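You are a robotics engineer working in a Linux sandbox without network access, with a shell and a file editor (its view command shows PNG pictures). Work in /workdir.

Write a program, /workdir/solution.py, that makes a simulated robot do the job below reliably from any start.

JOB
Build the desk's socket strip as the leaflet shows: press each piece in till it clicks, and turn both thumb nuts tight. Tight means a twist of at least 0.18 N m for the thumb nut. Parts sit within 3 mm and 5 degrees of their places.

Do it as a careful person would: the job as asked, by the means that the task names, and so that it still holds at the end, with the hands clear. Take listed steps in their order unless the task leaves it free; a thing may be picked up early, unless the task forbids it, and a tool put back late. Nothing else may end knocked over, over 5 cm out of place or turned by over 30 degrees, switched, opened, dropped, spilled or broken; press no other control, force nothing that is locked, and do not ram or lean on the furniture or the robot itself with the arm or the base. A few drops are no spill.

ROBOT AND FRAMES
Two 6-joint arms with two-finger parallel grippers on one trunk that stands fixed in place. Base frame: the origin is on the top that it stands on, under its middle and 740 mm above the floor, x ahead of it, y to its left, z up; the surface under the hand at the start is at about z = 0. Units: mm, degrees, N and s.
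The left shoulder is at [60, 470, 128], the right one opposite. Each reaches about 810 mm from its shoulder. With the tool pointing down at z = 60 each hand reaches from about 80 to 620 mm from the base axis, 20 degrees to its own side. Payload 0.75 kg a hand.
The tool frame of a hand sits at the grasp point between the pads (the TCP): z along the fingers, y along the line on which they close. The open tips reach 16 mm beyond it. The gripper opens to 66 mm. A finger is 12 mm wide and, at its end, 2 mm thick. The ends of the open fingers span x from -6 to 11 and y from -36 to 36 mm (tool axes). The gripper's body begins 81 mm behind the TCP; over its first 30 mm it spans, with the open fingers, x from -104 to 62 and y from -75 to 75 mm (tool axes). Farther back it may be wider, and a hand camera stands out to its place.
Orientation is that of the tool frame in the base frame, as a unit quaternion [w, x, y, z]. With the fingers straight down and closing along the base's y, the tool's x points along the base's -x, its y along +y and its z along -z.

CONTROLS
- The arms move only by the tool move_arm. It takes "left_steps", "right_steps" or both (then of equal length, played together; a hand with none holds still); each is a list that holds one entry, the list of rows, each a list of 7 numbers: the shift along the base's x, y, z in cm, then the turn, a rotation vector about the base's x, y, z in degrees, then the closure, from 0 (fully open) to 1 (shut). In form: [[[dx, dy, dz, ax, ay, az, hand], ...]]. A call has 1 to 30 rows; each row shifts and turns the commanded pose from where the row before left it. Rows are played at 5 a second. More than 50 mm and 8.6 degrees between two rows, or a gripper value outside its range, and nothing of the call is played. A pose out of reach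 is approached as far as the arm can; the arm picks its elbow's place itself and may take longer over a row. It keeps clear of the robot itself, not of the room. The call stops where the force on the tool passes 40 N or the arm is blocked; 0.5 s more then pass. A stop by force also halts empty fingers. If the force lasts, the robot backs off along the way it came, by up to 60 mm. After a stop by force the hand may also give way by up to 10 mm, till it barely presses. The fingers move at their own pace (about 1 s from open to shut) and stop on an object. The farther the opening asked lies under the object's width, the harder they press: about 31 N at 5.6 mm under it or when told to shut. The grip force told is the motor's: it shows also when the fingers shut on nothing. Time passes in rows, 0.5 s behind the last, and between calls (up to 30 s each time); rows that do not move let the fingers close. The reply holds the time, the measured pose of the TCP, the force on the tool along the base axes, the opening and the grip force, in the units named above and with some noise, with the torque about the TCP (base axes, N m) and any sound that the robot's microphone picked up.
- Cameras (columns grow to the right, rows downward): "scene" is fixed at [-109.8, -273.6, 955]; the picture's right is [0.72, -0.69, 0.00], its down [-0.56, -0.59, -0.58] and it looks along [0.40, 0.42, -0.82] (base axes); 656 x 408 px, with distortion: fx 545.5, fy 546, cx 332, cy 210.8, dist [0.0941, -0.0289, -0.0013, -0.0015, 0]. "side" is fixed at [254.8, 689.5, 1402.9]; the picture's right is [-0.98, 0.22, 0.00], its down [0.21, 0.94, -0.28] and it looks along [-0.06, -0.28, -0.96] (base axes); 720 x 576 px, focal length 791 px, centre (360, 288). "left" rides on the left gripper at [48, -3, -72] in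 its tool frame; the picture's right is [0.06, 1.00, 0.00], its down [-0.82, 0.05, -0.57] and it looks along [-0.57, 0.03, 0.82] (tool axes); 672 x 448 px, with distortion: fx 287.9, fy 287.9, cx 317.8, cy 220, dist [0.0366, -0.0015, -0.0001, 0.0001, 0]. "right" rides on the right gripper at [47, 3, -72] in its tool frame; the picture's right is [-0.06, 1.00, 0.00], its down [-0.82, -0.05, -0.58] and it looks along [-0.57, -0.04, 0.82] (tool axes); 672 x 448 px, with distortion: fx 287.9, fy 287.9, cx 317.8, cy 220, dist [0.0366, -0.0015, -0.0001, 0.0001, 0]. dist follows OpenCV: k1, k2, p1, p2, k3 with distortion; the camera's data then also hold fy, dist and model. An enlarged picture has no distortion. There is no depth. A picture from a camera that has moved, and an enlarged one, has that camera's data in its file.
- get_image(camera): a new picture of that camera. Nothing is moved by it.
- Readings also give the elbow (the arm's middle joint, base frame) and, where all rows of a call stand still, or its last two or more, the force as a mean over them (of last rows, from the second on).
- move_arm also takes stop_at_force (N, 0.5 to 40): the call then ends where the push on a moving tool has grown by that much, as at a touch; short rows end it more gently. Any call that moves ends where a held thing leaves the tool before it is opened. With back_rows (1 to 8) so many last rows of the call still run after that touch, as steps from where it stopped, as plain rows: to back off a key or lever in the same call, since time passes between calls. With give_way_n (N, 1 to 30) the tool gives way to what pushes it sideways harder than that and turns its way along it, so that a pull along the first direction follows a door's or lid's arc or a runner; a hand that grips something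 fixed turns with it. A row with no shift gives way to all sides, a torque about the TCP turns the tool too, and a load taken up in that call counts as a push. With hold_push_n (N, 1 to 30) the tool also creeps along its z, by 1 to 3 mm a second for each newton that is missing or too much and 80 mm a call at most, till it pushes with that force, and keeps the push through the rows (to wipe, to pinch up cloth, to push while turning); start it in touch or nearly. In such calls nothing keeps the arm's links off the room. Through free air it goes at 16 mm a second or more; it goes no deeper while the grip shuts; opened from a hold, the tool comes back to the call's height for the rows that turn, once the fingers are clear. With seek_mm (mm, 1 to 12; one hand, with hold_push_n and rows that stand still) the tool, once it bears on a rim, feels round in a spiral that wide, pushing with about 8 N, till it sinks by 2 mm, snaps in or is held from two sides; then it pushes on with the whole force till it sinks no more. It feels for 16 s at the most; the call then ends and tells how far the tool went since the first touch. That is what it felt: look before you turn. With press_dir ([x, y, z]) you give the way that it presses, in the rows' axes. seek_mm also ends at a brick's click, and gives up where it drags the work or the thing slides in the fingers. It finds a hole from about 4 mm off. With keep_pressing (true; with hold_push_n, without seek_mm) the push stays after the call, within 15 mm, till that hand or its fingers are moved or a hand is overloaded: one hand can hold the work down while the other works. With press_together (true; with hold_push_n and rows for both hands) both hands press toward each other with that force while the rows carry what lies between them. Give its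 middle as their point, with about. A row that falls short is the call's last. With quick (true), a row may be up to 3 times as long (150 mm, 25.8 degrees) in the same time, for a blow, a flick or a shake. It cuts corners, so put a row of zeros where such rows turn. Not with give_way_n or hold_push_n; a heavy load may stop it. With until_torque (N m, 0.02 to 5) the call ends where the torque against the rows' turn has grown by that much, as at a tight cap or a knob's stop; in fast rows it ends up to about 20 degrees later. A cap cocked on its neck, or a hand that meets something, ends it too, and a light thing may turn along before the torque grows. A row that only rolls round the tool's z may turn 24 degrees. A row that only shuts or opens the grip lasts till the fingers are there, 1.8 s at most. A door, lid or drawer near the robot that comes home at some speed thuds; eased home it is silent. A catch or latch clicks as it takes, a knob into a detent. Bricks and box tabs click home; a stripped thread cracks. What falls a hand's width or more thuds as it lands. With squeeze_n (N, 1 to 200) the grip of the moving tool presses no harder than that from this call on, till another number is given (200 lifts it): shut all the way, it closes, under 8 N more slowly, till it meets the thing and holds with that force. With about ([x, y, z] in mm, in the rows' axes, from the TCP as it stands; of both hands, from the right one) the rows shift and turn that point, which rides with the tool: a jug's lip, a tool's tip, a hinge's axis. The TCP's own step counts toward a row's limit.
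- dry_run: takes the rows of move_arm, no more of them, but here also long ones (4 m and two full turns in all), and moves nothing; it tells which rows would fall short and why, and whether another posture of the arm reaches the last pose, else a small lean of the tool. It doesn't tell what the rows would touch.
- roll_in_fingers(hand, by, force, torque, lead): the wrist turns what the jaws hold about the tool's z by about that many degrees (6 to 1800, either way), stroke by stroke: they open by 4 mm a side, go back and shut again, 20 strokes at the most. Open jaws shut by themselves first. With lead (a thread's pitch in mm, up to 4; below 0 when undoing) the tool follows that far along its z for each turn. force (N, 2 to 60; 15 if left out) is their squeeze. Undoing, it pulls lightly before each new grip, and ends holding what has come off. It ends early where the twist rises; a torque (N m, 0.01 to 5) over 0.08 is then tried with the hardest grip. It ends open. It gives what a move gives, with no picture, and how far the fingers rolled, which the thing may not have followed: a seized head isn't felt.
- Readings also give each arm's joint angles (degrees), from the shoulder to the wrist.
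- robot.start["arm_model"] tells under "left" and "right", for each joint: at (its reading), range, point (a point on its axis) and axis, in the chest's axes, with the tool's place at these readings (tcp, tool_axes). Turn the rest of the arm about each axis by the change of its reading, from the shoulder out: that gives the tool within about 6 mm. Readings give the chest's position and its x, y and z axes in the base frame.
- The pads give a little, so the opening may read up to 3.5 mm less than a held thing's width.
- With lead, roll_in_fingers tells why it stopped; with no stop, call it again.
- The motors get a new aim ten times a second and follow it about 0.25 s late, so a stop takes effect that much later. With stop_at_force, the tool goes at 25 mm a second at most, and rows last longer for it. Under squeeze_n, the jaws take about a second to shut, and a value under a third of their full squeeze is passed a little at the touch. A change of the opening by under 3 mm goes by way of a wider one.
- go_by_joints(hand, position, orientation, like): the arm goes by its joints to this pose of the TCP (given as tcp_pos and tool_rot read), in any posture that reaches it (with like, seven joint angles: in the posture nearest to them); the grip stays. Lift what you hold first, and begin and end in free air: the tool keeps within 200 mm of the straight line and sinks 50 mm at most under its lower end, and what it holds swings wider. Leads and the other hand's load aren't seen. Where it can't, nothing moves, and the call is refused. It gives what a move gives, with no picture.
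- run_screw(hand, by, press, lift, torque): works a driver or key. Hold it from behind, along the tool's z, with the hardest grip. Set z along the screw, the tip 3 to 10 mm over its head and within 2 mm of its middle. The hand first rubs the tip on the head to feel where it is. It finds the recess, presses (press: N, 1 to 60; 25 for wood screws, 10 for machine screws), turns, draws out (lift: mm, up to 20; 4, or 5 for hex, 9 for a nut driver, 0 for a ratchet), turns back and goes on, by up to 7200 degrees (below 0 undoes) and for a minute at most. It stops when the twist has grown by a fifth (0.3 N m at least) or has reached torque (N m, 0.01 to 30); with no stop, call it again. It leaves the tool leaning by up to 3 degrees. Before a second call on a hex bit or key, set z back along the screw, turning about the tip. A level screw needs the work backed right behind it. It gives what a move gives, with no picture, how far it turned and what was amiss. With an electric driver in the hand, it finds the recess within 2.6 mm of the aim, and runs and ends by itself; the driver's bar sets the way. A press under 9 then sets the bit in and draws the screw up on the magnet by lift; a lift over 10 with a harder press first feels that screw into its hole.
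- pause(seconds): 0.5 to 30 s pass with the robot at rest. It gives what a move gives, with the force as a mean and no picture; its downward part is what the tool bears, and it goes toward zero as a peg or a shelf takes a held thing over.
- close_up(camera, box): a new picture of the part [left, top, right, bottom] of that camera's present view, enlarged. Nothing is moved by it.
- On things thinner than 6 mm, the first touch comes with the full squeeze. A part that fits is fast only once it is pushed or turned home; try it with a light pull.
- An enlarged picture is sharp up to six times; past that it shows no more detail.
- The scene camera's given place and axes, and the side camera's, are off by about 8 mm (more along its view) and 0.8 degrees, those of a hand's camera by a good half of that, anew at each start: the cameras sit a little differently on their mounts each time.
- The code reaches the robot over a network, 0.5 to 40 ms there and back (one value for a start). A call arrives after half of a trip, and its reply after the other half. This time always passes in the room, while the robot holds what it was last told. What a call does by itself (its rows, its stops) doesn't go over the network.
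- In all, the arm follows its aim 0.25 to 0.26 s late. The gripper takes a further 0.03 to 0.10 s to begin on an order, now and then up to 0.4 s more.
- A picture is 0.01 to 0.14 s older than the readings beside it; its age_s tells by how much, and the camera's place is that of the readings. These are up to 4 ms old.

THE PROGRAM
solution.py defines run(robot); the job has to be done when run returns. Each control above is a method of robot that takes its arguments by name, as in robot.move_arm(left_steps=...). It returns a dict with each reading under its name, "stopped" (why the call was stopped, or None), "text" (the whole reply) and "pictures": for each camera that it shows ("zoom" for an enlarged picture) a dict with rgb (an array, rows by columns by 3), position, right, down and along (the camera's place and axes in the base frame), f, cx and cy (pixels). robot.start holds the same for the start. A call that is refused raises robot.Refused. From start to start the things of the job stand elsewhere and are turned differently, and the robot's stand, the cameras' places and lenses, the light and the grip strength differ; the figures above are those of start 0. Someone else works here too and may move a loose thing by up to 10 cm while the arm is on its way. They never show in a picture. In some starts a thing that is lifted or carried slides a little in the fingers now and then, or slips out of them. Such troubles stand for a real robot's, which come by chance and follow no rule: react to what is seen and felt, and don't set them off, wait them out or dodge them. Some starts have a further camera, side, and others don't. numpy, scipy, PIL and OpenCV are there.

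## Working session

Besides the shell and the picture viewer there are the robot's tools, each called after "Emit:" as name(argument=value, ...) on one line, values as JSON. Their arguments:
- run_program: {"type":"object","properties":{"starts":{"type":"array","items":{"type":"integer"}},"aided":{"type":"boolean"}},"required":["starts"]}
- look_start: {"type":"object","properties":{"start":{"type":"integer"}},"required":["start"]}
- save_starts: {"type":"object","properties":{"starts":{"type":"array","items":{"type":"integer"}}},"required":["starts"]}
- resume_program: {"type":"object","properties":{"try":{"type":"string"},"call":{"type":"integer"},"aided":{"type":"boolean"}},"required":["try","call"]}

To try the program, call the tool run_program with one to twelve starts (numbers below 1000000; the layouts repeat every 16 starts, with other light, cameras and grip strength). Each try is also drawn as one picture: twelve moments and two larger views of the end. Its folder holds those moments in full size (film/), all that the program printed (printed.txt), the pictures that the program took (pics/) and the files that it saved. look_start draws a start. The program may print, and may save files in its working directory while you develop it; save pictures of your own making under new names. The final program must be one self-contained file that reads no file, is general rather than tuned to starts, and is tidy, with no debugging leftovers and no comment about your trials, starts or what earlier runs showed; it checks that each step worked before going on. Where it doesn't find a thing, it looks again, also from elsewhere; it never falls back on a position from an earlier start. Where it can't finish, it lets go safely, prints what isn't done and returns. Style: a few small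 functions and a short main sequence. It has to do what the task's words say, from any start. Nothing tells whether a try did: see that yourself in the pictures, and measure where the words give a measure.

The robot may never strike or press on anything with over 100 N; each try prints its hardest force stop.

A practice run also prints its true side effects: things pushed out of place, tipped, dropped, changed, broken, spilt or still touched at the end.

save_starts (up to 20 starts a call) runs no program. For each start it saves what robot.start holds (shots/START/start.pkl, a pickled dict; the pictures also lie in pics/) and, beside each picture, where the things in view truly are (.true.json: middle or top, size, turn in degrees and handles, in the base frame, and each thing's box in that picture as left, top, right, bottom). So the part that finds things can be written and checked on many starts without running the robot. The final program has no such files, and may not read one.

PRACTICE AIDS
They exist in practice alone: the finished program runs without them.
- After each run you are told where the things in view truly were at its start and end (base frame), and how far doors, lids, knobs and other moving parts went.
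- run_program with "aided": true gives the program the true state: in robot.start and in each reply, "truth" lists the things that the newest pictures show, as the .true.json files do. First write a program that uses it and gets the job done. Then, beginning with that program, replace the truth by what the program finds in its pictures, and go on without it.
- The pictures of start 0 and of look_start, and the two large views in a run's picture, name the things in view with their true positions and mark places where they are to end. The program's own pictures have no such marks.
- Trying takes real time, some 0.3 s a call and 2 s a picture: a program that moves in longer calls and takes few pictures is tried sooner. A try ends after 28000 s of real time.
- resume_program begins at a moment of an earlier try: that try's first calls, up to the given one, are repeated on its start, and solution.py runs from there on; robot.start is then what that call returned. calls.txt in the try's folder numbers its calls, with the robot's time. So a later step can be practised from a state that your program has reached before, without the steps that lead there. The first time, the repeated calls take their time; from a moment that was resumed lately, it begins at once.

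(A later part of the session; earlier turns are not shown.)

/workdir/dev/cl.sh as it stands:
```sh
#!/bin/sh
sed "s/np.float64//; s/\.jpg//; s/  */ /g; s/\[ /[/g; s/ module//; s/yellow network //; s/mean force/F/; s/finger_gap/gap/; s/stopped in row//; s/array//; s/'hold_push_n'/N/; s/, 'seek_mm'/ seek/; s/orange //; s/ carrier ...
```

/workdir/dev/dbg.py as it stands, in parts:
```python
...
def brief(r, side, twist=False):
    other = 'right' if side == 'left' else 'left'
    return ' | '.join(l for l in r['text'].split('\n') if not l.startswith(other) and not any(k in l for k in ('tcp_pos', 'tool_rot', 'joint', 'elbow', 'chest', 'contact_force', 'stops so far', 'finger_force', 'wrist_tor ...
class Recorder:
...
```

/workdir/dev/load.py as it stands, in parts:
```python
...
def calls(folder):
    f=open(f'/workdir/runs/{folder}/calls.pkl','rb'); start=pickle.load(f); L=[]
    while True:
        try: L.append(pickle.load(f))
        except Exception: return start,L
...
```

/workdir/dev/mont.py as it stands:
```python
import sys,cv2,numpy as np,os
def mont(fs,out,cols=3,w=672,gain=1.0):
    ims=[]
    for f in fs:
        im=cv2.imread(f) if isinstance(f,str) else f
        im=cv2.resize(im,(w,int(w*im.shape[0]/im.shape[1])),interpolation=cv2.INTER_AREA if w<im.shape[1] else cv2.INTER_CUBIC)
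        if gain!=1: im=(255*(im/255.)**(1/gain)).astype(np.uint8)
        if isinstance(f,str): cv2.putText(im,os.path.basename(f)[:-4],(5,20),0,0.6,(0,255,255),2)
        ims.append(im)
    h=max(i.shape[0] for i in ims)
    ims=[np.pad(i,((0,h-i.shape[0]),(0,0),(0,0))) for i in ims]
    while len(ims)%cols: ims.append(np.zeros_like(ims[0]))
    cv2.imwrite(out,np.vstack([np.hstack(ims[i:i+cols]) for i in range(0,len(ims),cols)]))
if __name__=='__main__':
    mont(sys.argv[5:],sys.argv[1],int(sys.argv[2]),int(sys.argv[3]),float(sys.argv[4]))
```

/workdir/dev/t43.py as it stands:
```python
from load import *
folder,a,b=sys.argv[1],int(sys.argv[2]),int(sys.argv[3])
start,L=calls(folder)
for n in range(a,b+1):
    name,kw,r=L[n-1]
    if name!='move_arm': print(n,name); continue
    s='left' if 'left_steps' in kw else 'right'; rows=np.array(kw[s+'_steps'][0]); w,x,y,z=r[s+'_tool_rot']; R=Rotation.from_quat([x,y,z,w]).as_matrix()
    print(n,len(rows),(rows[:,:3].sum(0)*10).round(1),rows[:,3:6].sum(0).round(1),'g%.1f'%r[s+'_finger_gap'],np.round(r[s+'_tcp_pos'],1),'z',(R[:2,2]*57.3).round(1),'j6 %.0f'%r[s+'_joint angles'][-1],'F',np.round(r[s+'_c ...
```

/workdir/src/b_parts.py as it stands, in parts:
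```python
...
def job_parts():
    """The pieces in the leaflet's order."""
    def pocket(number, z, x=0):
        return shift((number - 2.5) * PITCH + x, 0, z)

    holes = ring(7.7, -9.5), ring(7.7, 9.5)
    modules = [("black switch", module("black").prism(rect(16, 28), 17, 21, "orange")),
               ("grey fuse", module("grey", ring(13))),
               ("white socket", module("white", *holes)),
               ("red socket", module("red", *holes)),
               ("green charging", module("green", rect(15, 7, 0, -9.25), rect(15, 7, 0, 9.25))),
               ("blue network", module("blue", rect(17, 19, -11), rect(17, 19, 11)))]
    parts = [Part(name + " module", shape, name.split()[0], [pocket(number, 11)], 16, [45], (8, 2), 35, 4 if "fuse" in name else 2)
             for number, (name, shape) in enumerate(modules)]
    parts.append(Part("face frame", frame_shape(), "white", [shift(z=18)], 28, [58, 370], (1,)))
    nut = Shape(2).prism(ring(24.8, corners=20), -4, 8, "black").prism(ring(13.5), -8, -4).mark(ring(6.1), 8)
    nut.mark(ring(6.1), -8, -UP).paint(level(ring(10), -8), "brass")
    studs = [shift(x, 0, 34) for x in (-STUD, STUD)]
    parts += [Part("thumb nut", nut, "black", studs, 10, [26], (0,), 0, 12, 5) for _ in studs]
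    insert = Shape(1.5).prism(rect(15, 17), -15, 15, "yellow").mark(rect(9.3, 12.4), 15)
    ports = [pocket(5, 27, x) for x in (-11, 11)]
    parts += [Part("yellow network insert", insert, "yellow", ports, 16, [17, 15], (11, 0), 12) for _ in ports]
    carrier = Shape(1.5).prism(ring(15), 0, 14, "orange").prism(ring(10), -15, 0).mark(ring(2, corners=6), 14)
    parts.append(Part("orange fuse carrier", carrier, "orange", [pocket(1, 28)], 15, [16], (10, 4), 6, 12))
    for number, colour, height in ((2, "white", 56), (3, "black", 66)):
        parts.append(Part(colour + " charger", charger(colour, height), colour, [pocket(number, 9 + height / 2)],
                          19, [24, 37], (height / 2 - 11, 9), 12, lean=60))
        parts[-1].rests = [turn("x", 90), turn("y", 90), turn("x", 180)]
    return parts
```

View /workdir/v/a.png

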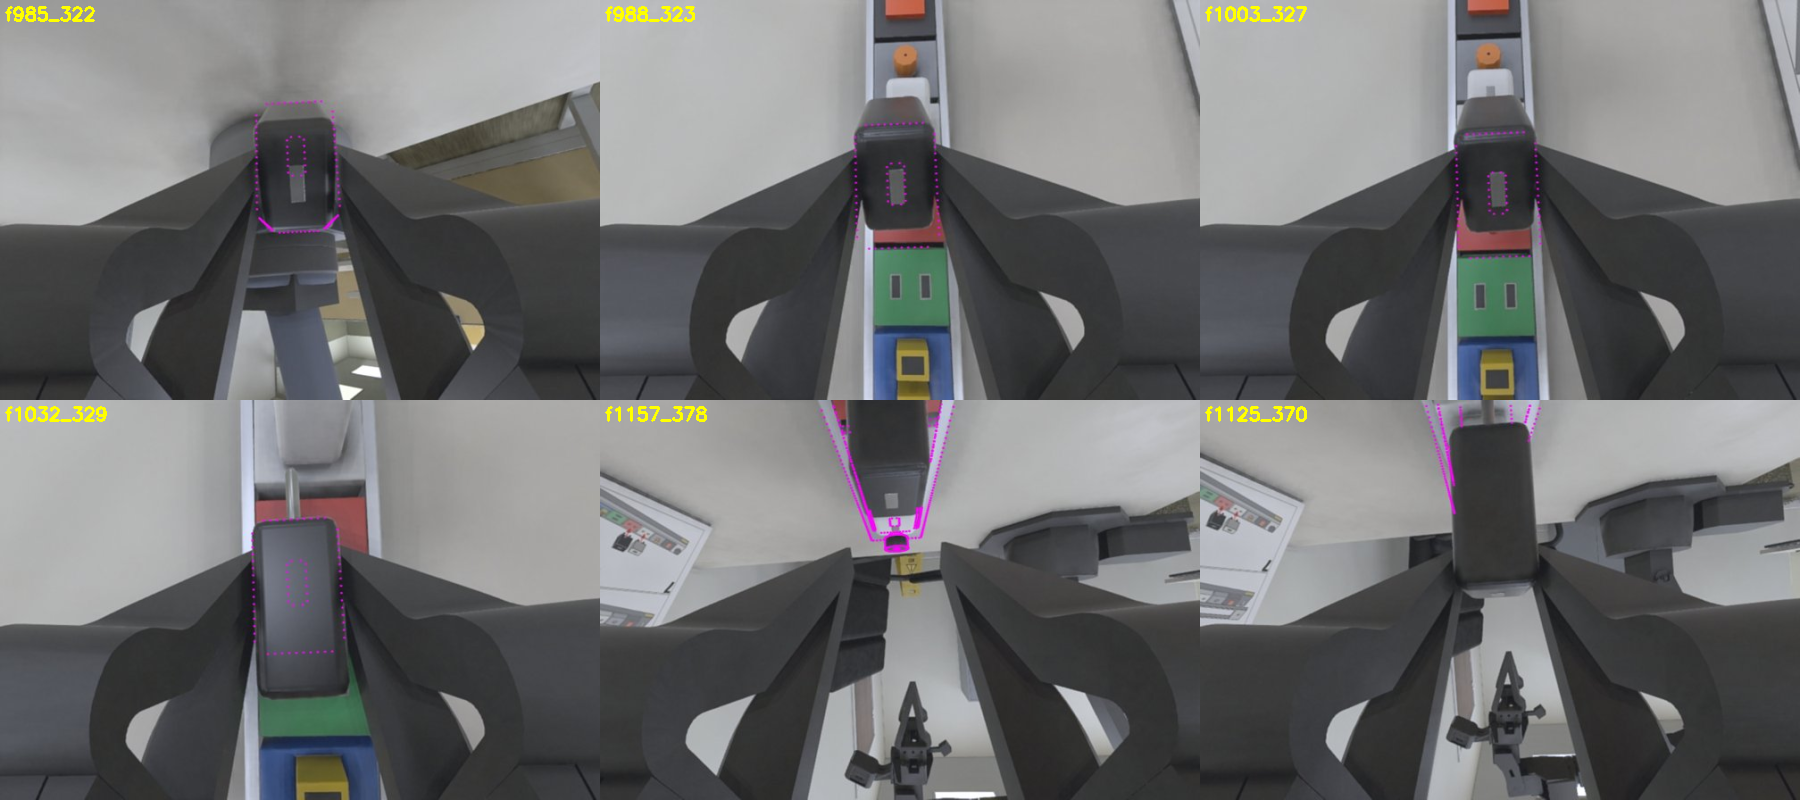

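```bash
cd /workdir/dev && python3 - <<'E'
from load import *
from collections import Counter
C=Counter()
for d in sorted(glob.glob('/workdir/runs/02[145]_*')):
    f=d.split('/')[-1]; start,L=calls(f)
    for n,(name,kw,r) in enumerate(L):
        if 'heard' in r or 'heard' in r.get('text',''): C[(name,str(r.get('heard')))]+=1
print(C)
start,L=calls('025_start6')
for n in (1157,1156,1032,1031,940,941,942):
    name,kw,r=L[n-1]; print(n,name,list(r.keys())[:30] if n==1157 else '')
for n,(name,kw,r) in enumerate(L):
    for t in r.get('truth',[]) or []:
        if ('white socket' in t['name'] or 'white charger' in t['name']) and n>900: print(n+1,t['name'][6:9],t['centre'],end=' | ')
E
```

```text
Counter({('move_arm', 'snap'): 289, ('move_arm', 'pop'): 19, ('move_arm', 'thud'): 10})
1157 close_up ['stopped', 'text', '1.02 times; it has an f, cx and cy of its own', 'truth', 'pictures']
1156 move_arm 
1032 close_up 
1031 move_arm 
940 move_arm 
941 move_arm 
942 close_up 
902 soc [300.0, 144.0, 25.0] | 902 cha [100.0, 133.0, 12.0] | 903 soc [300.0, 144.0, 25.0] | 903 cha [100.0, 133.0, 12.0] | 904 soc [300.0, 144.0, 25.0] | 904 cha [102.0, 137.0, 52.0] | 905 soc [300.0, 144.0, 25.0] | 905 cha [102.0, 137.0, 52.0] | 906 soc [300.0, 144.0, 25.0] | 906 cha [259.0, 137.0, 143.0] | 907 soc [300.0, 144.0, 25.0] | 907 cha [299.0, 142.0, 99.0] | 908 soc [300.0, 144.0, 25.0] | 908 cha [299.0, 142.0, 99.0] | 909 soc [300.0, 144.0, 25.0] | 909 cha [298.0, 144.0, 83.0] | 910 soc [300.0, 144.0, 25.0] | 910 cha [298.0, 144.0, 83.0] | 911 soc [300.0, 144.0, 25.0] | 911 cha [299.0, 143.0, 79.0] | 912 soc [300.0, 144.0, 25.0] | 912 cha [298.0, 145.0, 75.0] | 913 soc [300.0, 144.0, 25.0] | 913 cha [299.0, 145.0, 74.0] | 914 soc [300.0, 144.0, 25.0] | 914 cha [299.0, 145.0, 73.0] | 915 soc [300.0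, 144.0, 25.0] | 915 cha [299.0, 146.0, 72.0] | 916 soc [300.0, 144.0, 25.0] | 916 cha [299.0, 145.0, 71.0] | 917 soc [300.0, 144.0, 25.0] | 917 cha [299.0, 145.0, 72.0] | 918 soc [300.0, 144.0, 25.0] | 918 cha [300.0, 140.0, 74.0] | 919 soc [300.0, 144.0, 25.0] | 919 cha [299.0, 144.0, 74.0] | 920 soc [300.0, 144.0, 25.0] | 920 cha [299.0, 145.0, 73.0] | 921 soc [300.0, 144.0, 25.0] | 921 cha [299.0, 145.0, 70.0] | 922 soc [300.0, 144.0, 25.0] | 922 cha [299.0, 144.0, 69.0] | 923 soc [300.0, 144.0, 25.0] | 923 cha [299.0, 144.0, 68.0] | 924 soc [300.0, 144.0, 25.0] | 924 cha [299.0, 144.0, 68.0] | 925 soc [300.0, 144.0, 25.0] | 925 cha [298.0, 144.0, 65.0] | 926 soc [300.0, 144.0, 25.0] | 926 cha [298.0, 144.0, 65.0] | 927 soc [300.0, 144.0, 25.0] | 927 cha [299.0, 144.0, 56.0] | 928 soc [300.0, 144.0, 25.0] | 928 cha [299.0, 144.0, 57.0] | 929 soc [300.0, 144.0, 25.0] | 929 cha [299.0, 144.0, 57.0] | 930 soc [300.0, 144.0, 25.0] | 930 cha [300.0, 144.0, 57.0] | 931 soc [300.0, 144.0, 25.0] | 931 cha [300.0, 144.0, 57.0] | 932 soc [300.0, 144.0, 25.0] | 932 cha [300.0, 144.0, 57.0] | 933 soc [300.0, 144.0, 25.0] | 933 cha [300.0, 144.0, 57.0] | 934 soc [300.0, 144.0, 25.0] | 934 cha [300.0, 144.0, 57.0] | 935 soc [300.0, 144.0, 25.0] | 935 cha [300.0, 144.0, 57.0] | 936 soc [300.0, 144.0, 25.0] | 936 cha [300.0, 144.0, 57.0] | 937 soc [300.0, 144.0, 25.0] | 937 cha [300.0, 143.0, 55.0] | 938 soc [300.0, 144.0, 25.0] | 938 cha [300.0, 143.0, 55.0] | 939 soc [300.0, 144.0, 25.0] | 939 cha [300.0, 143.0, 52.0] | 940 soc [300.0, 144.0, 25.0] | 940 cha [300.0, 144.0, 52.0] | 941 soc [300.0, 144.0, 25.0] | 941 cha [300.0, 144.0, 52.0] | 942 soc [300.0, 144.0, 25.0] | 942 cha [300.0, 144.0, 52.0] | 943 soc [300.0, 144.0, 25.0] | 943 cha [300.0, 144.0, 52.0] | 944 soc [300.0, 144.0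, 25.0] | 944 cha [300.0, 144.0, 52.0] | 945 soc [300.0, 144.0, 25.0] | 945 cha [300.0, 144.0, 52.0] | 946 soc [300.0, 144.0, 25.0] | 946 cha [300.0, 144.0, 52.0] | 947 soc [300.0, 144.0, 25.0] | 947 cha [300.0, 144.0, 52.0] | 948 soc [300.0, 144.0, 25.0] | 948 cha [300.0, 144.0, 52.0] | 949 soc [300.0, 144.0, 25.0] | 949 cha [300.0, 144.0, 52.0] | 950 soc [300.0, 144.0, 25.0] | 950 cha [300.0, 144.0, 52.0] | 951 soc [300.0, 144.0, 25.0] | 951 cha [300.0, 144.0, 52.0] | 952 soc [300.0, 144.0, 25.0] | 952 cha [300.0, 144.0, 52.0] | 953 soc [300.0, 144.0, 25.0] | 953 cha [300.0, 144.0, 52.0] | 954 soc [300.0, 144.0, 25.0] | 954 cha [300.0, 144.0, 52.0] | 955 soc [300.0, 144.0, 25.0] | 955 cha [300.0, 144.0, 52.0] | 956 soc [300.0, 144.0, 25.0] | 956 cha [300.0, 144.0, 52.0] | 957 soc [300.0, 144.0, 25.0] | 957 cha [300.0, 144.0, 52.0] | 958 soc [300.0, 144.0, 25.0] | 958 cha [300.0, 144.0, 52.0] | 959 soc [300.0, 144.0, 25.0] | 959 cha [300.0, 144.0, 52.0] | 960 soc [300.0, 144.0, 25.0] | 960 cha [300.0, 144.0, 52.0] | 961 soc [300.0, 144.0, 25.0] | 961 cha [300.0, 144.0, 52.0] | 962 soc [300.0, 144.0, 25.0] | 962 cha [300.0, 144.0, 52.0] | 963 soc [300.0, 144.0, 25.0] | 963 cha [300.0, 144.0, 52.0] | 964 soc [300.0, 144.0, 25.0] | 964 cha [300.0, 144.0, 52.0] | 965 soc [300.0, 144.0, 25.0] | 965 cha [300.0, 144.0, 52.0] | 966 soc [300.0, 144.0, 25.0] | 966 cha [300.0, 144.0, 52.0] | 967 soc [300.0, 144.0, 25.0] | 967 cha [300.0, 144.0, 52.0] | 968 soc [300.0, 144.0, 25.0] | 968 cha [300.0, 144.0, 52.0] | 969 soc [300.0, 144.0, 25.0] | 969 cha [300.0, 144.0, 52.0] | 970 soc [300.0, 144.0, 25.0] | 970 cha [300.0, 144.0, 52.0] | 971 soc [300.0, 144.0, 25.0] | 971 cha [300.0, 144.0, 52.0] | 972 soc [300.0, 144.0, 25.0] | 972 cha [300.0, 144.0, 52.0] | 973 soc [300.0, 144.0, 25.0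] | 973 cha [300.0, 144.0, 52.0] | 974 soc [300.0, 144.0, 25.0] | 974 cha [300.0, 144.0, 52.0] | 975 soc [300.0, 144.0, 25.0] | 975 cha [300.0, 144.0, 52.0] | 976 soc [300.0, 144.0, 25.0] | 976 cha [300.0, 144.0, 52.0] | 977 soc [300.0, 144.0, 25.0] | 977 cha [300.0, 144.0, 52.0] | 978 soc [300.0, 144.0, 25.0] | 978 cha [300.0, 144.0, 52.0] | 979 soc [300.0, 144.0, 25.0] | 979 cha [300.0, 144.0, 52.0] | 980 soc [300.0, 144.0, 25.0] | 980 cha [300.0, 144.0, 52.0] | 981 soc [300.0, 144.0, 25.0] | 981 cha [300.0, 144.0, 52.0] | 982 soc [300.0, 144.0, 25.0] | 982 cha [300.0, 144.0, 52.0] | 983 soc [300.0, 144.0, 25.0] | 983 cha [300.0, 144.0, 52.0] | 984 soc [300.0, 144.0, 25.0] | 984 cha [300.0, 144.0, 52.0] | 985 soc [300.0, 144.0, 25.0] | 985 cha [300.0, 144.0, 52.0] | 986 soc [300.0, 144.0, 25.0] | 986 cha [300.0, 144.0, 52.0] | 987 soc [300.0, 144.0, 25.0] | 987 cha [300.0, 144.0, 52.0] | 988 soc [300.0, 144.0, 25.0] | 988 cha [300.0, 144.0, 52.0] | 989 soc [300.0, 145.0, 26.0] | 989 cha [301.0, 146.0, 53.0] | 990 soc [300.0, 145.0, 26.0] | 990 cha [301.0, 146.0, 53.0] | 991 soc [300.0, 145.0, 26.0] | 991 cha [301.0, 147.0, 53.0] | 992 soc [300.0, 145.0, 26.0] | 992 cha [301.0, 147.0, 53.0] | 993 soc [300.0, 145.0, 26.0] | 993 cha [301.0, 147.0, 53.0] | 994 soc [300.0, 145.0, 26.0] | 994 cha [301.0, 147.0, 53.0] | 995 soc [300.0, 145.0, 26.0] | 995 cha [301.0, 147.0, 53.0] | 996 soc [300.0, 145.0, 26.0] | 996 cha [300.0, 147.0, 53.0] | 997 soc [300.0, 145.0, 26.0] | 997 cha [300.0, 147.0, 53.0] | 998 soc [300.0, 145.0, 26.0] | 998 cha [301.0, 147.0, 53.0] | 999 soc [300.0, 145.0, 26.0] | 999 cha [301.0, 147.0, 53.0] | 1000 soc [300.0, 145.0, 26.0] | 1000 cha [300.0, 147.0, 53.0] | 1001 soc [300.0, 145.0, 26.0] | 1001 cha [300.0, 147.0, 53.0] | 1002 soc [300.0, 145.0, 26.0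] | 1002 cha [300.0, 148.0, 53.0] | 1003 soc [300.0, 145.0, 26.0] | 1003 cha [300.0, 148.0, 53.0] | 1004 soc [300.0, 145.0, 26.0] | 1004 cha [300.0, 148.0, 53.0] | 1005 soc [300.0, 145.0, 26.0] | 1005 cha [300.0, 148.0, 53.0] | 1006 soc [300.0, 145.0, 26.0] | 1006 cha [300.0, 148.0, 53.0] | 1007 soc [300.0, 145.0, 26.0] | 1007 cha [300.0, 148.0, 53.0] | 1008 soc [300.0, 145.0, 26.0] | 1008 cha [300.0, 148.0, 53.0] | 1009 soc [300.0, 145.0, 26.0] | 1009 cha [300.0, 148.0, 53.0] | 1010 soc [300.0, 145.0, 26.0] | 1010 cha [300.0, 148.0, 53.0] | 1011 soc [300.0, 145.0, 26.0] | 1011 cha [300.0, 148.0, 53.0] | 1012 soc [300.0, 145.0, 26.0] | 1012 cha [300.0, 148.0, 53.0] | 1013 soc [300.0, 145.0, 26.0] | 1013 cha [300.0, 148.0, 53.0] | 1014 soc [300.0, 145.0, 26.0] | 1014 cha [300.0, 148.0, 53.0] | 1015 soc [300.0, 145.0, 26.0] | 1015 cha [300.0, 148.0, 53.0] | 1016 soc [300.0, 145.0, 26.0] | 1016 cha [300.0, 148.0, 53.0] | 1017 soc [300.0, 145.0, 26.0] | 1017 cha [300.0, 148.0, 53.0] | 1018 soc [300.0, 145.0, 26.0] | 1018 cha [300.0, 148.0, 53.0] | 1019 soc [300.0, 145.0, 26.0] | 1019 cha [300.0, 148.0, 54.0] | 1020 soc [300.0, 149.0, 26.0] | 1020 cha [301.0, 152.0, 54.0] | 1021 soc [300.0, 149.0, 26.0] | 1021 cha [301.0, 153.0, 54.0] | 1022 soc [300.0, 149.0, 26.0] | 1022 cha [301.0, 152.0, 54.0] | 1023 soc [301.0, 149.0, 26.0] | 1023 cha [301.0, 152.0, 54.0] | 1024 soc [301.0, 149.0, 26.0] | 1024 cha [301.0, 152.0, 54.0] | 1025 soc [301.0, 149.0, 26.0] | 1025 cha [301.0, 152.0, 54.0] | 1026 soc [301.0, 149.0, 26.0] | 1026 cha [301.0, 152.0, 54.0] | 1027 soc [301.0, 149.0, 26.0] | 1027 cha [301.0, 152.0, 54.0] | 1028 soc [301.0, 149.0, 26.0] | 1028 cha [301.0, 152.0, 54.0] | 1029 soc [301.0, 149.0, 26.0] | 1029 cha [301.0, 152.0, 54.0] | 1030 soc [301.0, 150.0, 26.0] | 1030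 cha [301.0, 153.0, 54.0] | 1031 soc [301.0, 150.0, 26.0] | 1031 cha [301.0, 153.0, 54.0] | 1032 soc [301.0, 150.0, 26.0] | 1032 cha [301.0, 153.0, 54.0] | 1033 soc [301.0, 150.0, 26.0] | 1033 cha [301.0, 153.0, 54.0] | 1034 soc [301.0, 150.0, 26.0] | 1034 cha [301.0, 153.0, 54.0] | 1035 soc [301.0, 150.0, 26.0] | 1035 cha [301.0, 153.0, 54.0] | 1036 soc [301.0, 150.0, 26.0] | 1036 cha [301.0, 153.0, 54.0] | 1037 soc [301.0, 150.0, 26.0] | 1037 cha [301.0, 153.0, 54.0] | 1038 soc [301.0, 150.0, 26.0] | 1038 cha [301.0, 153.0, 54.0] | 1039 soc [301.0, 150.0, 26.0] | 1039 cha [301.0, 153.0, 54.0] | 1040 soc [301.0, 150.0, 26.0] | 1040 cha [301.0, 153.0, 54.0] | 1041 soc [301.0, 150.0, 26.0] | 1041 cha [301.0, 153.0, 54.0] | 1042 soc [301.0, 150.0, 26.0] | 1042 cha [301.0, 153.0, 54.0] | 1043 soc [301.0, 150.0, 26.0] | 1043 cha [301.0, 153.0, 54.0] | 1044 soc [301.0, 150.0, 26.0] | 1044 cha [301.0, 153.0, 54.0] | 1045 soc [301.0, 150.0, 26.0] | 1045 cha [301.0, 153.0, 54.0] | 1046 soc [301.0, 150.0, 26.0] | 1046 cha [301.0, 153.0, 54.0] | 1047 soc [301.0, 150.0, 26.0] | 1047 cha [301.0, 153.0, 54.0] | 1048 soc [301.0, 150.0, 26.0] | 1048 cha [301.0, 153.0, 54.0] | 1049 soc [301.0, 150.0, 26.0] | 1049 cha [301.0, 153.0, 54.0] | 1050 soc [301.0, 150.0, 26.0] | 1050 cha [301.0, 153.0, 54.0] | 1051 soc [301.0, 150.0, 27.0] | 1051 cha [301.0, 153.0, 54.0] | 1052 soc [301.0, 150.0, 27.0] | 1052 cha [301.0, 153.0, 54.0] | 1053 soc [301.0, 150.0, 27.0] | 1053 cha [301.0, 153.0, 54.0] | 1054 soc [301.0, 150.0, 27.0] | 1054 cha [301.0, 153.0, 54.0] | 1055 soc [301.0, 150.0, 27.0] | 1055 cha [301.0, 153.0, 54.0] | 1056 soc [301.0, 150.0, 27.0] | 1056 cha [301.0, 153.0, 54.0] | 1057 soc [301.0, 150.0, 27.0] | 1057 cha [301.0, 153.0, 54.0] | 1058 soc [301.0, 150.0, 27.0] | 1058 cha [301.0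, 153.0, 54.0] | 1059 soc [301.0, 150.0, 27.0] | 1059 cha [301.0, 153.0, 54.0] | 1060 soc [301.0, 150.0, 27.0] | 1060 cha [301.0, 153.0, 54.0] | 1061 soc [301.0, 150.0, 27.0] | 1061 cha [301.0, 153.0, 54.0] | 1062 soc [301.0, 150.0, 27.0] | 1062 cha [301.0, 153.0, 54.0] | 1063 soc [301.0, 150.0, 27.0] | 1063 cha [301.0, 153.0, 54.0] | 1064 soc [301.0, 150.0, 27.0] | 1064 cha [301.0, 153.0, 54.0] | 1065 soc [301.0, 150.0, 27.0] | 1065 cha [301.0, 153.0, 54.0] | 1066 soc [301.0, 150.0, 27.0] | 1066 cha [301.0, 153.0, 54.0] | 1067 soc [301.0, 150.0, 27.0] | 1067 cha [301.0, 153.0, 54.0] | 1068 soc [301.0, 150.0, 27.0] | 1068 cha [301.0, 153.0, 54.0] | 1069 soc [301.0, 150.0, 27.0] | 1069 cha [301.0, 153.0, 54.0] | 1070 soc [301.0, 150.0, 27.0] | 1070 cha [301.0, 153.0, 54.0] | 1071 soc [301.0, 150.0, 27.0] | 1071 cha [301.0, 153.0, 54.0] | 1072 soc [301.0, 150.0, 27.0] | 1072 cha [301.0, 153.0, 54.0] | 1073 soc [301.0, 150.0, 27.0] | 1073 cha [301.0, 153.0, 54.0] | 1074 soc [301.0, 150.0, 27.0] | 1074 cha [301.0, 153.0, 54.0] | 1075 soc [301.0, 150.0, 27.0] | 1075 cha [301.0, 153.0, 54.0] | 1076 soc [301.0, 150.0, 27.0] | 1076 cha [301.0, 153.0, 54.0] | 1077 soc [301.0, 150.0, 27.0] | 1077 cha [301.0, 153.0, 54.0] | 1078 soc [301.0, 150.0, 27.0] | 1078 cha [301.0, 153.0, 54.0] | 1079 soc [301.0, 150.0, 27.0] | 1079 cha [301.0, 153.0, 54.0] | 1080 soc [301.0, 150.0, 27.0] | 1080 cha [301.0, 153.0, 54.0] | 1081 soc [301.0, 150.0, 27.0] | 1081 cha [301.0, 153.0, 54.0] | 1082 soc [301.0, 150.0, 27.0] | 1082 cha [301.0, 153.0, 54.0] | 1083 soc [301.0, 150.0, 27.0] | 1083 cha [301.0, 153.0, 54.0] | 1084 soc [301.0, 150.0, 27.0] | 1084 cha [301.0, 153.0, 54.0] | 1085 soc [301.0, 150.0, 27.0] | 1085 cha [301.0, 153.0, 54.0] | 1086 soc [301.0, 150.0, 27.0] | 1086 cha [301.0, 153.0,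 54.0] | 1087 soc [301.0, 150.0, 27.0] | 1087 cha [301.0, 153.0, 54.0] | 1088 soc [301.0, 150.0, 27.0] | 1088 cha [301.0, 153.0, 54.0] | 1089 soc [301.0, 150.0, 27.0] | 1089 cha [301.0, 153.0, 54.0] | 1090 soc [301.0, 150.0, 27.0] | 1090 cha [301.0, 153.0, 54.0] | 1091 soc [301.0, 150.0, 27.0] | 1091 cha [301.0, 153.0, 54.0] | 1092 soc [301.0, 150.0, 27.0] | 1092 cha [301.0, 153.0, 54.0] | 1093 soc [301.0, 150.0, 27.0] | 1093 cha [301.0, 153.0, 54.0] | 1094 soc [301.0, 150.0, 27.0] | 1094 cha [301.0, 153.0, 54.0] | 1095 soc [301.0, 150.0, 27.0] | 1095 cha [301.0, 153.0, 54.0] | 1096 soc [301.0, 150.0, 27.0] | 1096 cha [301.0, 153.0, 54.0] | 1097 soc [301.0, 150.0, 27.0] | 1097 cha [301.0, 153.0, 54.0] | 1098 soc [301.0, 150.0, 27.0] | 1098 cha [301.0, 153.0, 54.0] | 1099 soc [301.0, 150.0, 27.0] | 1099 cha [301.0, 153.0, 54.0] | 1100 soc [301.0, 150.0, 27.0] | 1100 cha [301.0, 153.0, 54.0] | 1101 soc [301.0, 150.0, 27.0] | 1101 cha [301.0, 153.0, 54.0] | 1102 soc [301.0, 150.0, 27.0] | 1102 cha [301.0, 153.0, 54.0] | 1103 soc [301.0, 150.0, 27.0] | 1103 cha [301.0, 153.0, 54.0] | 1104 soc [301.0, 150.0, 27.0] | 1104 cha [301.0, 153.0, 54.0] | 1105 soc [301.0, 150.0, 27.0] | 1105 cha [301.0, 153.0, 54.0] | 1106 soc [301.0, 150.0, 27.0] | 1106 cha [301.0, 153.0, 54.0] | 1107 soc [301.0, 150.0, 27.0] | 1107 cha [301.0, 153.0, 54.0] | 1108 soc [301.0, 150.0, 27.0] | 1108 cha [301.0, 153.0, 54.0] | 1109 soc [301.0, 150.0, 27.0] | 1109 cha [301.0, 153.0, 54.0] | 1110 soc [301.0, 150.0, 27.0] | 1110 cha [301.0, 153.0, 54.0] | 1111 soc [301.0, 150.0, 27.0] | 1111 cha [301.0, 153.0, 54.0] | 1112 soc [301.0, 150.0, 27.0] | 1112 cha [301.0, 153.0, 54.0] | 1113 soc [301.0, 150.0, 27.0] | 1113 cha [301.0, 153.0, 54.0] | 1114 soc [301.0, 150.0, 27.0] | 1114 cha [301.0, 153.0, 54.0] |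 1115 soc [301.0, 150.0, 27.0] | 1115 cha [301.0, 153.0, 54.0] | 1116 soc [301.0, 150.0, 27.0] | 1116 cha [301.0, 153.0, 54.0] | 1117 soc [301.0, 150.0, 27.0] | 1117 cha [301.0, 153.0, 54.0] | 1118 soc [301.0, 150.0, 27.0] | 1118 cha [301.0, 153.0, 54.0] | 1119 soc [301.0, 150.0, 27.0] | 1119 cha [301.0, 153.0, 54.0] | 1120 soc [301.0, 150.0, 27.0] | 1120 cha [301.0, 153.0, 54.0] | 1121 soc [301.0, 150.0, 27.0] | 1121 cha [301.0, 153.0, 54.0] | 1122 soc [301.0, 150.0, 27.0] | 1122 cha [301.0, 153.0, 54.0] | 1123 soc [301.0, 150.0, 27.0] | 1123 cha [301.0, 153.0, 54.0] | 1124 soc [301.0, 150.0, 27.0] | 1124 cha [301.0, 153.0, 54.0] | 1125 soc [301.0, 150.0, 27.0] | 1125 cha [301.0, 153.0, 54.0] | 1126 soc [301.0, 150.0, 27.0] | 1126 cha [301.0, 153.0, 54.0] | 1127 soc [301.0, 150.0, 27.0] | 1127 cha [301.0, 153.0, 54.0] | 1128 soc [301.0, 150.0, 27.0] | 1128 cha [301.0, 153.0, 54.0] | 1129 soc [301.0, 150.0, 27.0] | 1129 cha [301.0, 153.0, 54.0] | 1130 soc [301.0, 150.0, 27.0] | 1130 cha [301.0, 153.0, 54.0] | 1131 soc [301.0, 150.0, 27.0] | 1131 cha [301.0, 153.0, 54.0] | 1132 soc [301.0, 150.0, 27.0] | 1132 cha [301.0, 153.0, 54.0] | 1133 soc [301.0, 150.0, 27.0] | 1133 cha [301.0, 153.0, 54.0] | 1134 soc [301.0, 150.0, 27.0] | 1134 cha [301.0, 153.0, 54.0] | 1135 soc [301.0, 150.0, 27.0] | 1135 cha [301.0, 153.0, 54.0] | 1136 soc [301.0, 150.0, 27.0] | 1136 cha [301.0, 153.0, 54.0] | 1137 soc [301.0, 150.0, 27.0] | 1137 cha [301.0, 153.0, 54.0] | 1138 soc [301.0, 150.0, 27.0] | 1138 cha [301.0, 153.0, 54.0] | 1139 soc [301.0, 150.0, 27.0] | 1139 cha [301.0, 153.0, 54.0] | 1140 soc [301.0, 150.0, 27.0] | 1140 cha [301.0, 153.0, 54.0] | 1141 soc [301.0, 150.0, 27.0] | 1141 cha [301.0, 153.0, 54.0] | 1142 soc [301.0, 150.0, 27.0] | 1142 cha [301.0, 153.0, 54.0] | 1143 soc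 [301.0, 150.0, 27.0] | 1143 cha [301.0, 153.0, 54.0] | 1144 soc [301.0, 150.0, 27.0] | 1144 cha [301.0, 153.0, 54.0] | 1145 soc [301.0, 150.0, 27.0] | 1145 cha [301.0, 153.0, 54.0] | 1146 soc [301.0, 150.0, 27.0] | 1146 cha [301.0, 152.0, 54.0] | 1147 soc [301.0, 150.0, 27.0] | 1147 cha [301.0, 152.0, 54.0] | 1148 soc [301.0, 150.0, 27.0] | 1148 cha [301.0, 152.0, 54.0] | 1149 soc [301.0, 150.0, 27.0] | 1149 cha [301.0, 152.0, 54.0] | 1150 soc [301.0, 150.0, 27.0] | 1150 cha [301.0, 152.0, 54.0] | 1151 soc [301.0, 150.0, 27.0] | 1151 cha [301.0, 152.0, 54.0] | 1152 soc [301.0, 150.0, 27.0] | 1152 cha [301.0, 152.0, 54.0] | 1153 soc [301.0, 150.0, 27.0] | 1153 cha [301.0, 152.0, 54.0] | 1154 soc [301.0, 150.0, 27.0] | 1154 cha [301.0, 152.0, 54.0] | 1155 soc [301.0, 150.0, 27.0] | 1155 cha [301.0, 152.0, 54.0] | 1156 soc [301.0, 150.0, 27.0] | 1156 cha [301.0, 152.0, 54.0] | 1157 soc [301.0, 150.0, 27.0] | 1157 cha [301.0, 152.0, 54.0] | 1158 soc [301.0, 150.0, 27.0] | 1158 cha [301.0, 152.0, 54.0] | 
```

```bash
cd /workdir && awk '/^== .*face frame$/{f=1} f' runs/025_start10/log.txt | sed 's/np.float64//; s/  */ /g; s/array//; s/face frame/frame/g; s/the commanded pose is now the measured one//' | cut -c1-140 | head -56; grep -n -B8 -A3 "stopped in row.*force\|was stopped')" runs/025_start12/log.txt | sed 's/np.float64//; s/  */ /g; s/array//; s/the commanded pose is now the measured one//' | cut -c1-220
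```

```text
== cp612 cpu=2067 frame
 fetch #612 t=1813.1 frame [410.1 128.3 8.3] yaw 69 tilt 0
 f614_146.jpg frame s0.94 c0.92 sh0.66 m10.3 [ 2.8 -2.2 2.3 0. -0.1 0.4]
 f616_147.jpg frame s0.89 c0.90 sh0.64 m9.6 [ 0.3 -0.7 0.4 -0. 0. 0. ]
 -> [('left', 'width', (58.0), 'gap', 57.6, 'lean', 1)]
== cp620 cpu=2068 frame
 f621_148.jpg frame s0.80 c0.89 sh0.64 m8.0 [-0.7 0.1 -0.9 -0.1 -0.1 -0. ]
 line_up #621 t=1826.3 left
DROP frame [206.8 66.9 103.4]
!! #623 Trouble('let go for practice')
 recover #623 t=1834.0 left
== cp626 cpu=2068 frame
 search #626 t=1837.7 frame [204. 71.1 64. ] yaw -50 tilt 1 MISSING
 find frame [256. 85.1 8. ] yaw 141 tilt 0
== cp632 cpu=2079 frame
 fetch #632 t=1849.8 frame [256. 85.1 8. ] yaw 141 tilt 0
 f634_149.jpg frame s0.54 c0.34 sh0.53 m-0.5 [-10.9 -9.1 1.7 -0.4 -0.3 2.9]
!! #634 Trouble('the frame is not where it was')
 recover #634 t=1864.2 left
== cp636 cpu=2079 frame
 search #636 t=1866.9 frame [256. 85.1 8. ] yaw 141 tilt 0 MISSING
 find frame [245.6 71.1 43.7] yaw 144 tilt 17
== cp643 cpu=2088 frame
 fetch #643 t=1885.8 frame [245.6 71.1 43.7] yaw 144 tilt 17
 f645_150.jpg frame s0.85 c0.41 sh0.64 m5.8 [-1.4 1.8 -0.1 -0.4 -0.2 0.1]
 f645_151.jpg trough s0.64 c0.66 sh0.40 m3.7 [ 1.2 -1.2 1.3 -0.4 -0.3 0.1]
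 f647_152.jpg frame s0.84 c0.39 sh0.64 m5.5 [ 0.2 -0.3 -0.7 -0.3 -0.1 -0.1]
 -> [('left', 'width', (58.0), 'gap', 58.3, 'lean', 15)]
== cp661 cpu=2089 frame
 f662_153.jpg frame s0.50 c0.32 sh0.64 m-1.7 [-1.1 1.8 8.5 -2.5 -0.8 -3. ]
 f662_154.jpg frame s0.46 c0.35 sh0.66 m-2.0 [ -2.2 5. 14.4 27.6 40.9 -16. ]
 recover #662 t=1913.5 left
== cp664 cpu=2090 frame
 f665_155.jpg frame s0.50 c0.39 sh0.65 m-1.3 [-2.6 3. 8.7 -2.1 -1.3 -2.8]
 f665_156.jpg frame s0.29 c0.28 sh0.63 m-4.5 [ -8.2 7.4 6.4 26.7 37.9 -14.5]
 recover #665 t=1916.4 left
== cp667 cpu=2090 frame
 f668_157.jpg frame s0.31 c0.16 sh0.65 m-5.5 [ 2.2 -1. -2.8 -3.2 -2.9 -1.8]
 f668_158.jpg frame s0.34 c0.19 sh0.68 m-5.0 [ 15.3 -12.1 -4.6 25.3 35.1 -15.2]
 recover #668 t=1919.3 left
== cp669 cpu=2091 frame
 put_back #669 t=1920.7 left
 #672 {'hold_push_n': 2} t: 1927.5 | mean force: [0.51, -0.31, 0.41] | finger_gap: 58.3
== cp675 cpu=2091 frame
 search #675 t=1932.7 frame [241.8 73.8 29.4] yaw 144 tilt 17 MISSING
 find frame [241.8 73.8 29.4] yaw 144 tilt 17 MISSING
 find frame [243.3 72.6 44.8] yaw 141 tilt 18
== cp708 cpu=2111 frame
 fetch #708 t=2015.8 frame [243.3 72.6 44.8] yaw 141 tilt 18
 f710_159.jpg frame s0.88 c0.38 sh0.64 m5.9 [-0.1 0.6 -1.3 -0.7 -0. 0.2]
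 f710_160.jpg trough s0.58 c0.64 sh0.41 m2.7 [-0.9 -1.7 1.1 -0.2 -0.2 0.7]
 f712_161.jpg frame s0.86 c0.36 sh0.64 m5.5 [ 0.2 -1. -0.6 -0.4 0.2 -0.1]
 -> [('left', 'width', (58.0), 'gap', 58.3, 'lean', 17)]
== cp721 cpu=2112 frame
 f722_162.jpg frame s0.23 c0.27 sh0.64 m-5.7 [-1.7 2.7 4.7 -0.2 1.1 -2.4]
 f722_163.jpg frame s0.79 c0.38 sh0.64 m3.5 [ 2.3 0.9 9.4 26.3 36.5 -18.3]
158- #193 {'hold_push_n': 15, 'seek_mm': 3} t: 406.5 | mean force: [2.57, -1.27, 9.48] | finger_gap: 44.7 | went: [0.0, 0.1, -5.1] | stopped in row 15: sank
159- f195_73.jpg red socket module s0.93 c0.94 sh0.76 m6.6 [-0.3 1.1 1.5 4.6 0.7 -0.2]
160- f195_74.jpg trough s0.84 c0.91 sh0.30 m8.4 [-0.2 0.8 0.4 0.3 -0.1 -0. ]
161- -> (([ 1.3, 0.4, 4.2, -0.4, 4.5, -0.1]), 'clicks', 3)
162-== cp197 cpu=187 red socket module
163- push_home #197 t=412.5 red socket module [296. 243.1 29.6] yaw 96 tilt 5
164- f199_75.jpg trough s0.88 c0.97 sh0.31 m10.0 [ 0.1 -0.5 0.6 -0.1 -0.1 -0. ]
165- #203 {'hold_push_n': 8} t: 421.5 | mean force: [-1.47, 3.67, 8.94] | finger_gap: 34.5
166: #205 {'hold_push_n': 24} t: 425.8 | mean force: [-4.25, 5.68, 16.89] | finger_gap: 34.3 | heard: snap | stopped in row 5: the force on the tool passed its limit at 42 N
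167- height_in_seat #207 t=429.9 red socket module [296. 243.1 29.6] yaw 96 tilt 5
168- f208_76.jpg trough s0.90 c0.98 sh0.32 m10.3 [-0.1 0.2 0.2 0. -0. 0. ]
169- f208_77.jpg red socket module s0.92 c0.94 sh0.76 m6.7 [ 0. -0.2 0.1 -0.2 -0. -0.1]
--
519- -> ('sits', 'thumb nut', (-1.0), ([-0.1, -0.2, -1. , 0.1, -0.5, -0. ]))
520-== cp671 cpu=512 yellow network insert
521- fetch #671 t=1316.8 yellow network insert [316.9 -96.5 15. ] yaw 24 tilt 0
522- f673_213.jpg yellow network insert s0.85 c0.80 sh1.00 m6.1 [ 1.2 0.5 -1.1 -0.7 -0.6 3.6]
523- f673_214.jpg yellow network insert s0.70 c0.84 sh1.00 m3.6 [ 1.9 -2.4 -3.8 0.5 -0.1 3.4]
524- f673_215.jpg block s0.92 c0.85 sh0.79 m7.0 [ 0.3 1.6 1. 0.4 -0.3 0.8]
525- f675_216.jpg yellow network insert s0.97 c0.80 sh1.00 m6.7 [ 1.2 -1.3 -0.7 -0.2 -0.1 0.9]
526- f675_217.jpg yellow network insert s0.62 c0.82 sh1.00 m3.5 [-0.2 0.5 0.5 -0.1 -0.5 6.8]
527: #683 t: 1339.5 | finger_gap: 29.2 | stopped in row 1: the force on the tool passed its limit at 42 N
528:!! #683 Trouble('the left arm was stopped')
529- recover #683 t=1339.5 left
530-== cp685 cpu=521 yellow network insert
531- fetch #685 t=1342.0 yellow network insert [317.1 -95.8 14.8] yaw 27 tilt 0
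```

```bash
cd /workdir && R=runs/025_start10; python3 dev/mont.py v/a.png 3 600 1.0 $R/f645_150.jpg $R/f662_153.jpg $R/f722_163.jpg $R/film/11*.png runs/025_start12/f675_216.jpg runs/025_start12/f673_213.jpg; cd dev; python3 t43.py 025_start12 674 684 | cut -c1-150; grep "cpu=" ../runs/025_start10/log.txt | awk '{split($3,a,"="); if (a[2]-p>100) print $0, a[2]-p; p=a[2]}'
```

```text
674 5 [ -5.3   1.2 -40. ] [ 0.  -0.7  3.5] g29.4 [ 307.9 -101.7   41.1] z [ 10.3 -18. ] j6 4 F [ 0 -1  2] T [ 0.08  0.03 -0.01] 
675 close_up
676 1 [ 1.2  0.7 -4. ] [0.2 0.2 0.6] g29.4 [ 309.1 -100.5   38.1] z [ 10.6 -17.6] j6 4 F [ 2 -1  1] T [0.03 0.08 0.01] 
677 1 [-0.  -0.5 -4. ] [-0.1  0.4  0. ] g29.2 [ 308.6 -100.2   36.5] z [ 10.4 -17.5] j6 4 F [-4 10  5] T [-0.06  0.04 -0.05] 
678 1 [ 0.5 -0.8 -4. ] [-0.2  0.2  0.1] g29.2 [ 308.8 -100.1   36.3] z [  9.9 -17.7] j6 4 F [-4 11  9] T [ 0.12  0.19 -0.12] 
679 1 [ 0.3 -0.9 -4. ] [-0.  -0.4  0.1] g29.2 [ 308.7 -100.2   36.3] z [ 10.3 -17.5] j6 4 F [-7 18 19] T [ 0.27  0.46 -0.33] 
680 1 [ 0.4 -0.8 -1.7] [-0.2  0.   0.2] g29.0 [ 308.7 -100.3   36.3] z [ 10.2 -17.6] j6 4 F [-10  24  20] T [ 0.2   0.48 -0.42] 
681 1 [ 0.4 -0.7  0. ] [-0.1  0.   0.4] g29.0 [ 308.7 -100.3   36.3] z [ 10.2 -17.6] j6 4 F [-12  31  19] T [ 0.14  0.33 -0.52] 
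682 1 [ 0.4 -0.7  0. ] [-0.1  0.   0.4] g28.9 [ 308.7 -100.3   36.3] z [ 10.2 -17.6] j6 4 F [-10  26  24] T [ 0.39  0.57 -0.6 ] 
683 1 [ 0.4 -0.7  0. ] [-0.1  0.   0.4] g29.2 [ 308.6 -100.3   36.4] z [ 10.2 -17.6] j6 4 F [-1  2  5] T [-0.08  0.15 -0.06] 
684 2 [0. 0. 0.] [0. 0. 0.] g29.2 [ 308.6 -100.3   36.5] z [ 10.2 -17.6] j6 4 F [-1  1  1] T [0.02 0.08 0.02] 
== cp162 cpu=251 white socket module 168
== cp209 cpu=476 white socket module 200
== cp251 cpu=721 white socket module 239
== cp289 cpu=1014 white socket module 293
== cp303 cpu=1171 white socket module 157
== cp343 cpu=1552 white socket module 381
== cp356 cpu=1734 white socket module 182
== cp390 cpu=1874 white socket module 140
== cp428 cpu=2045 white socket module 171
```

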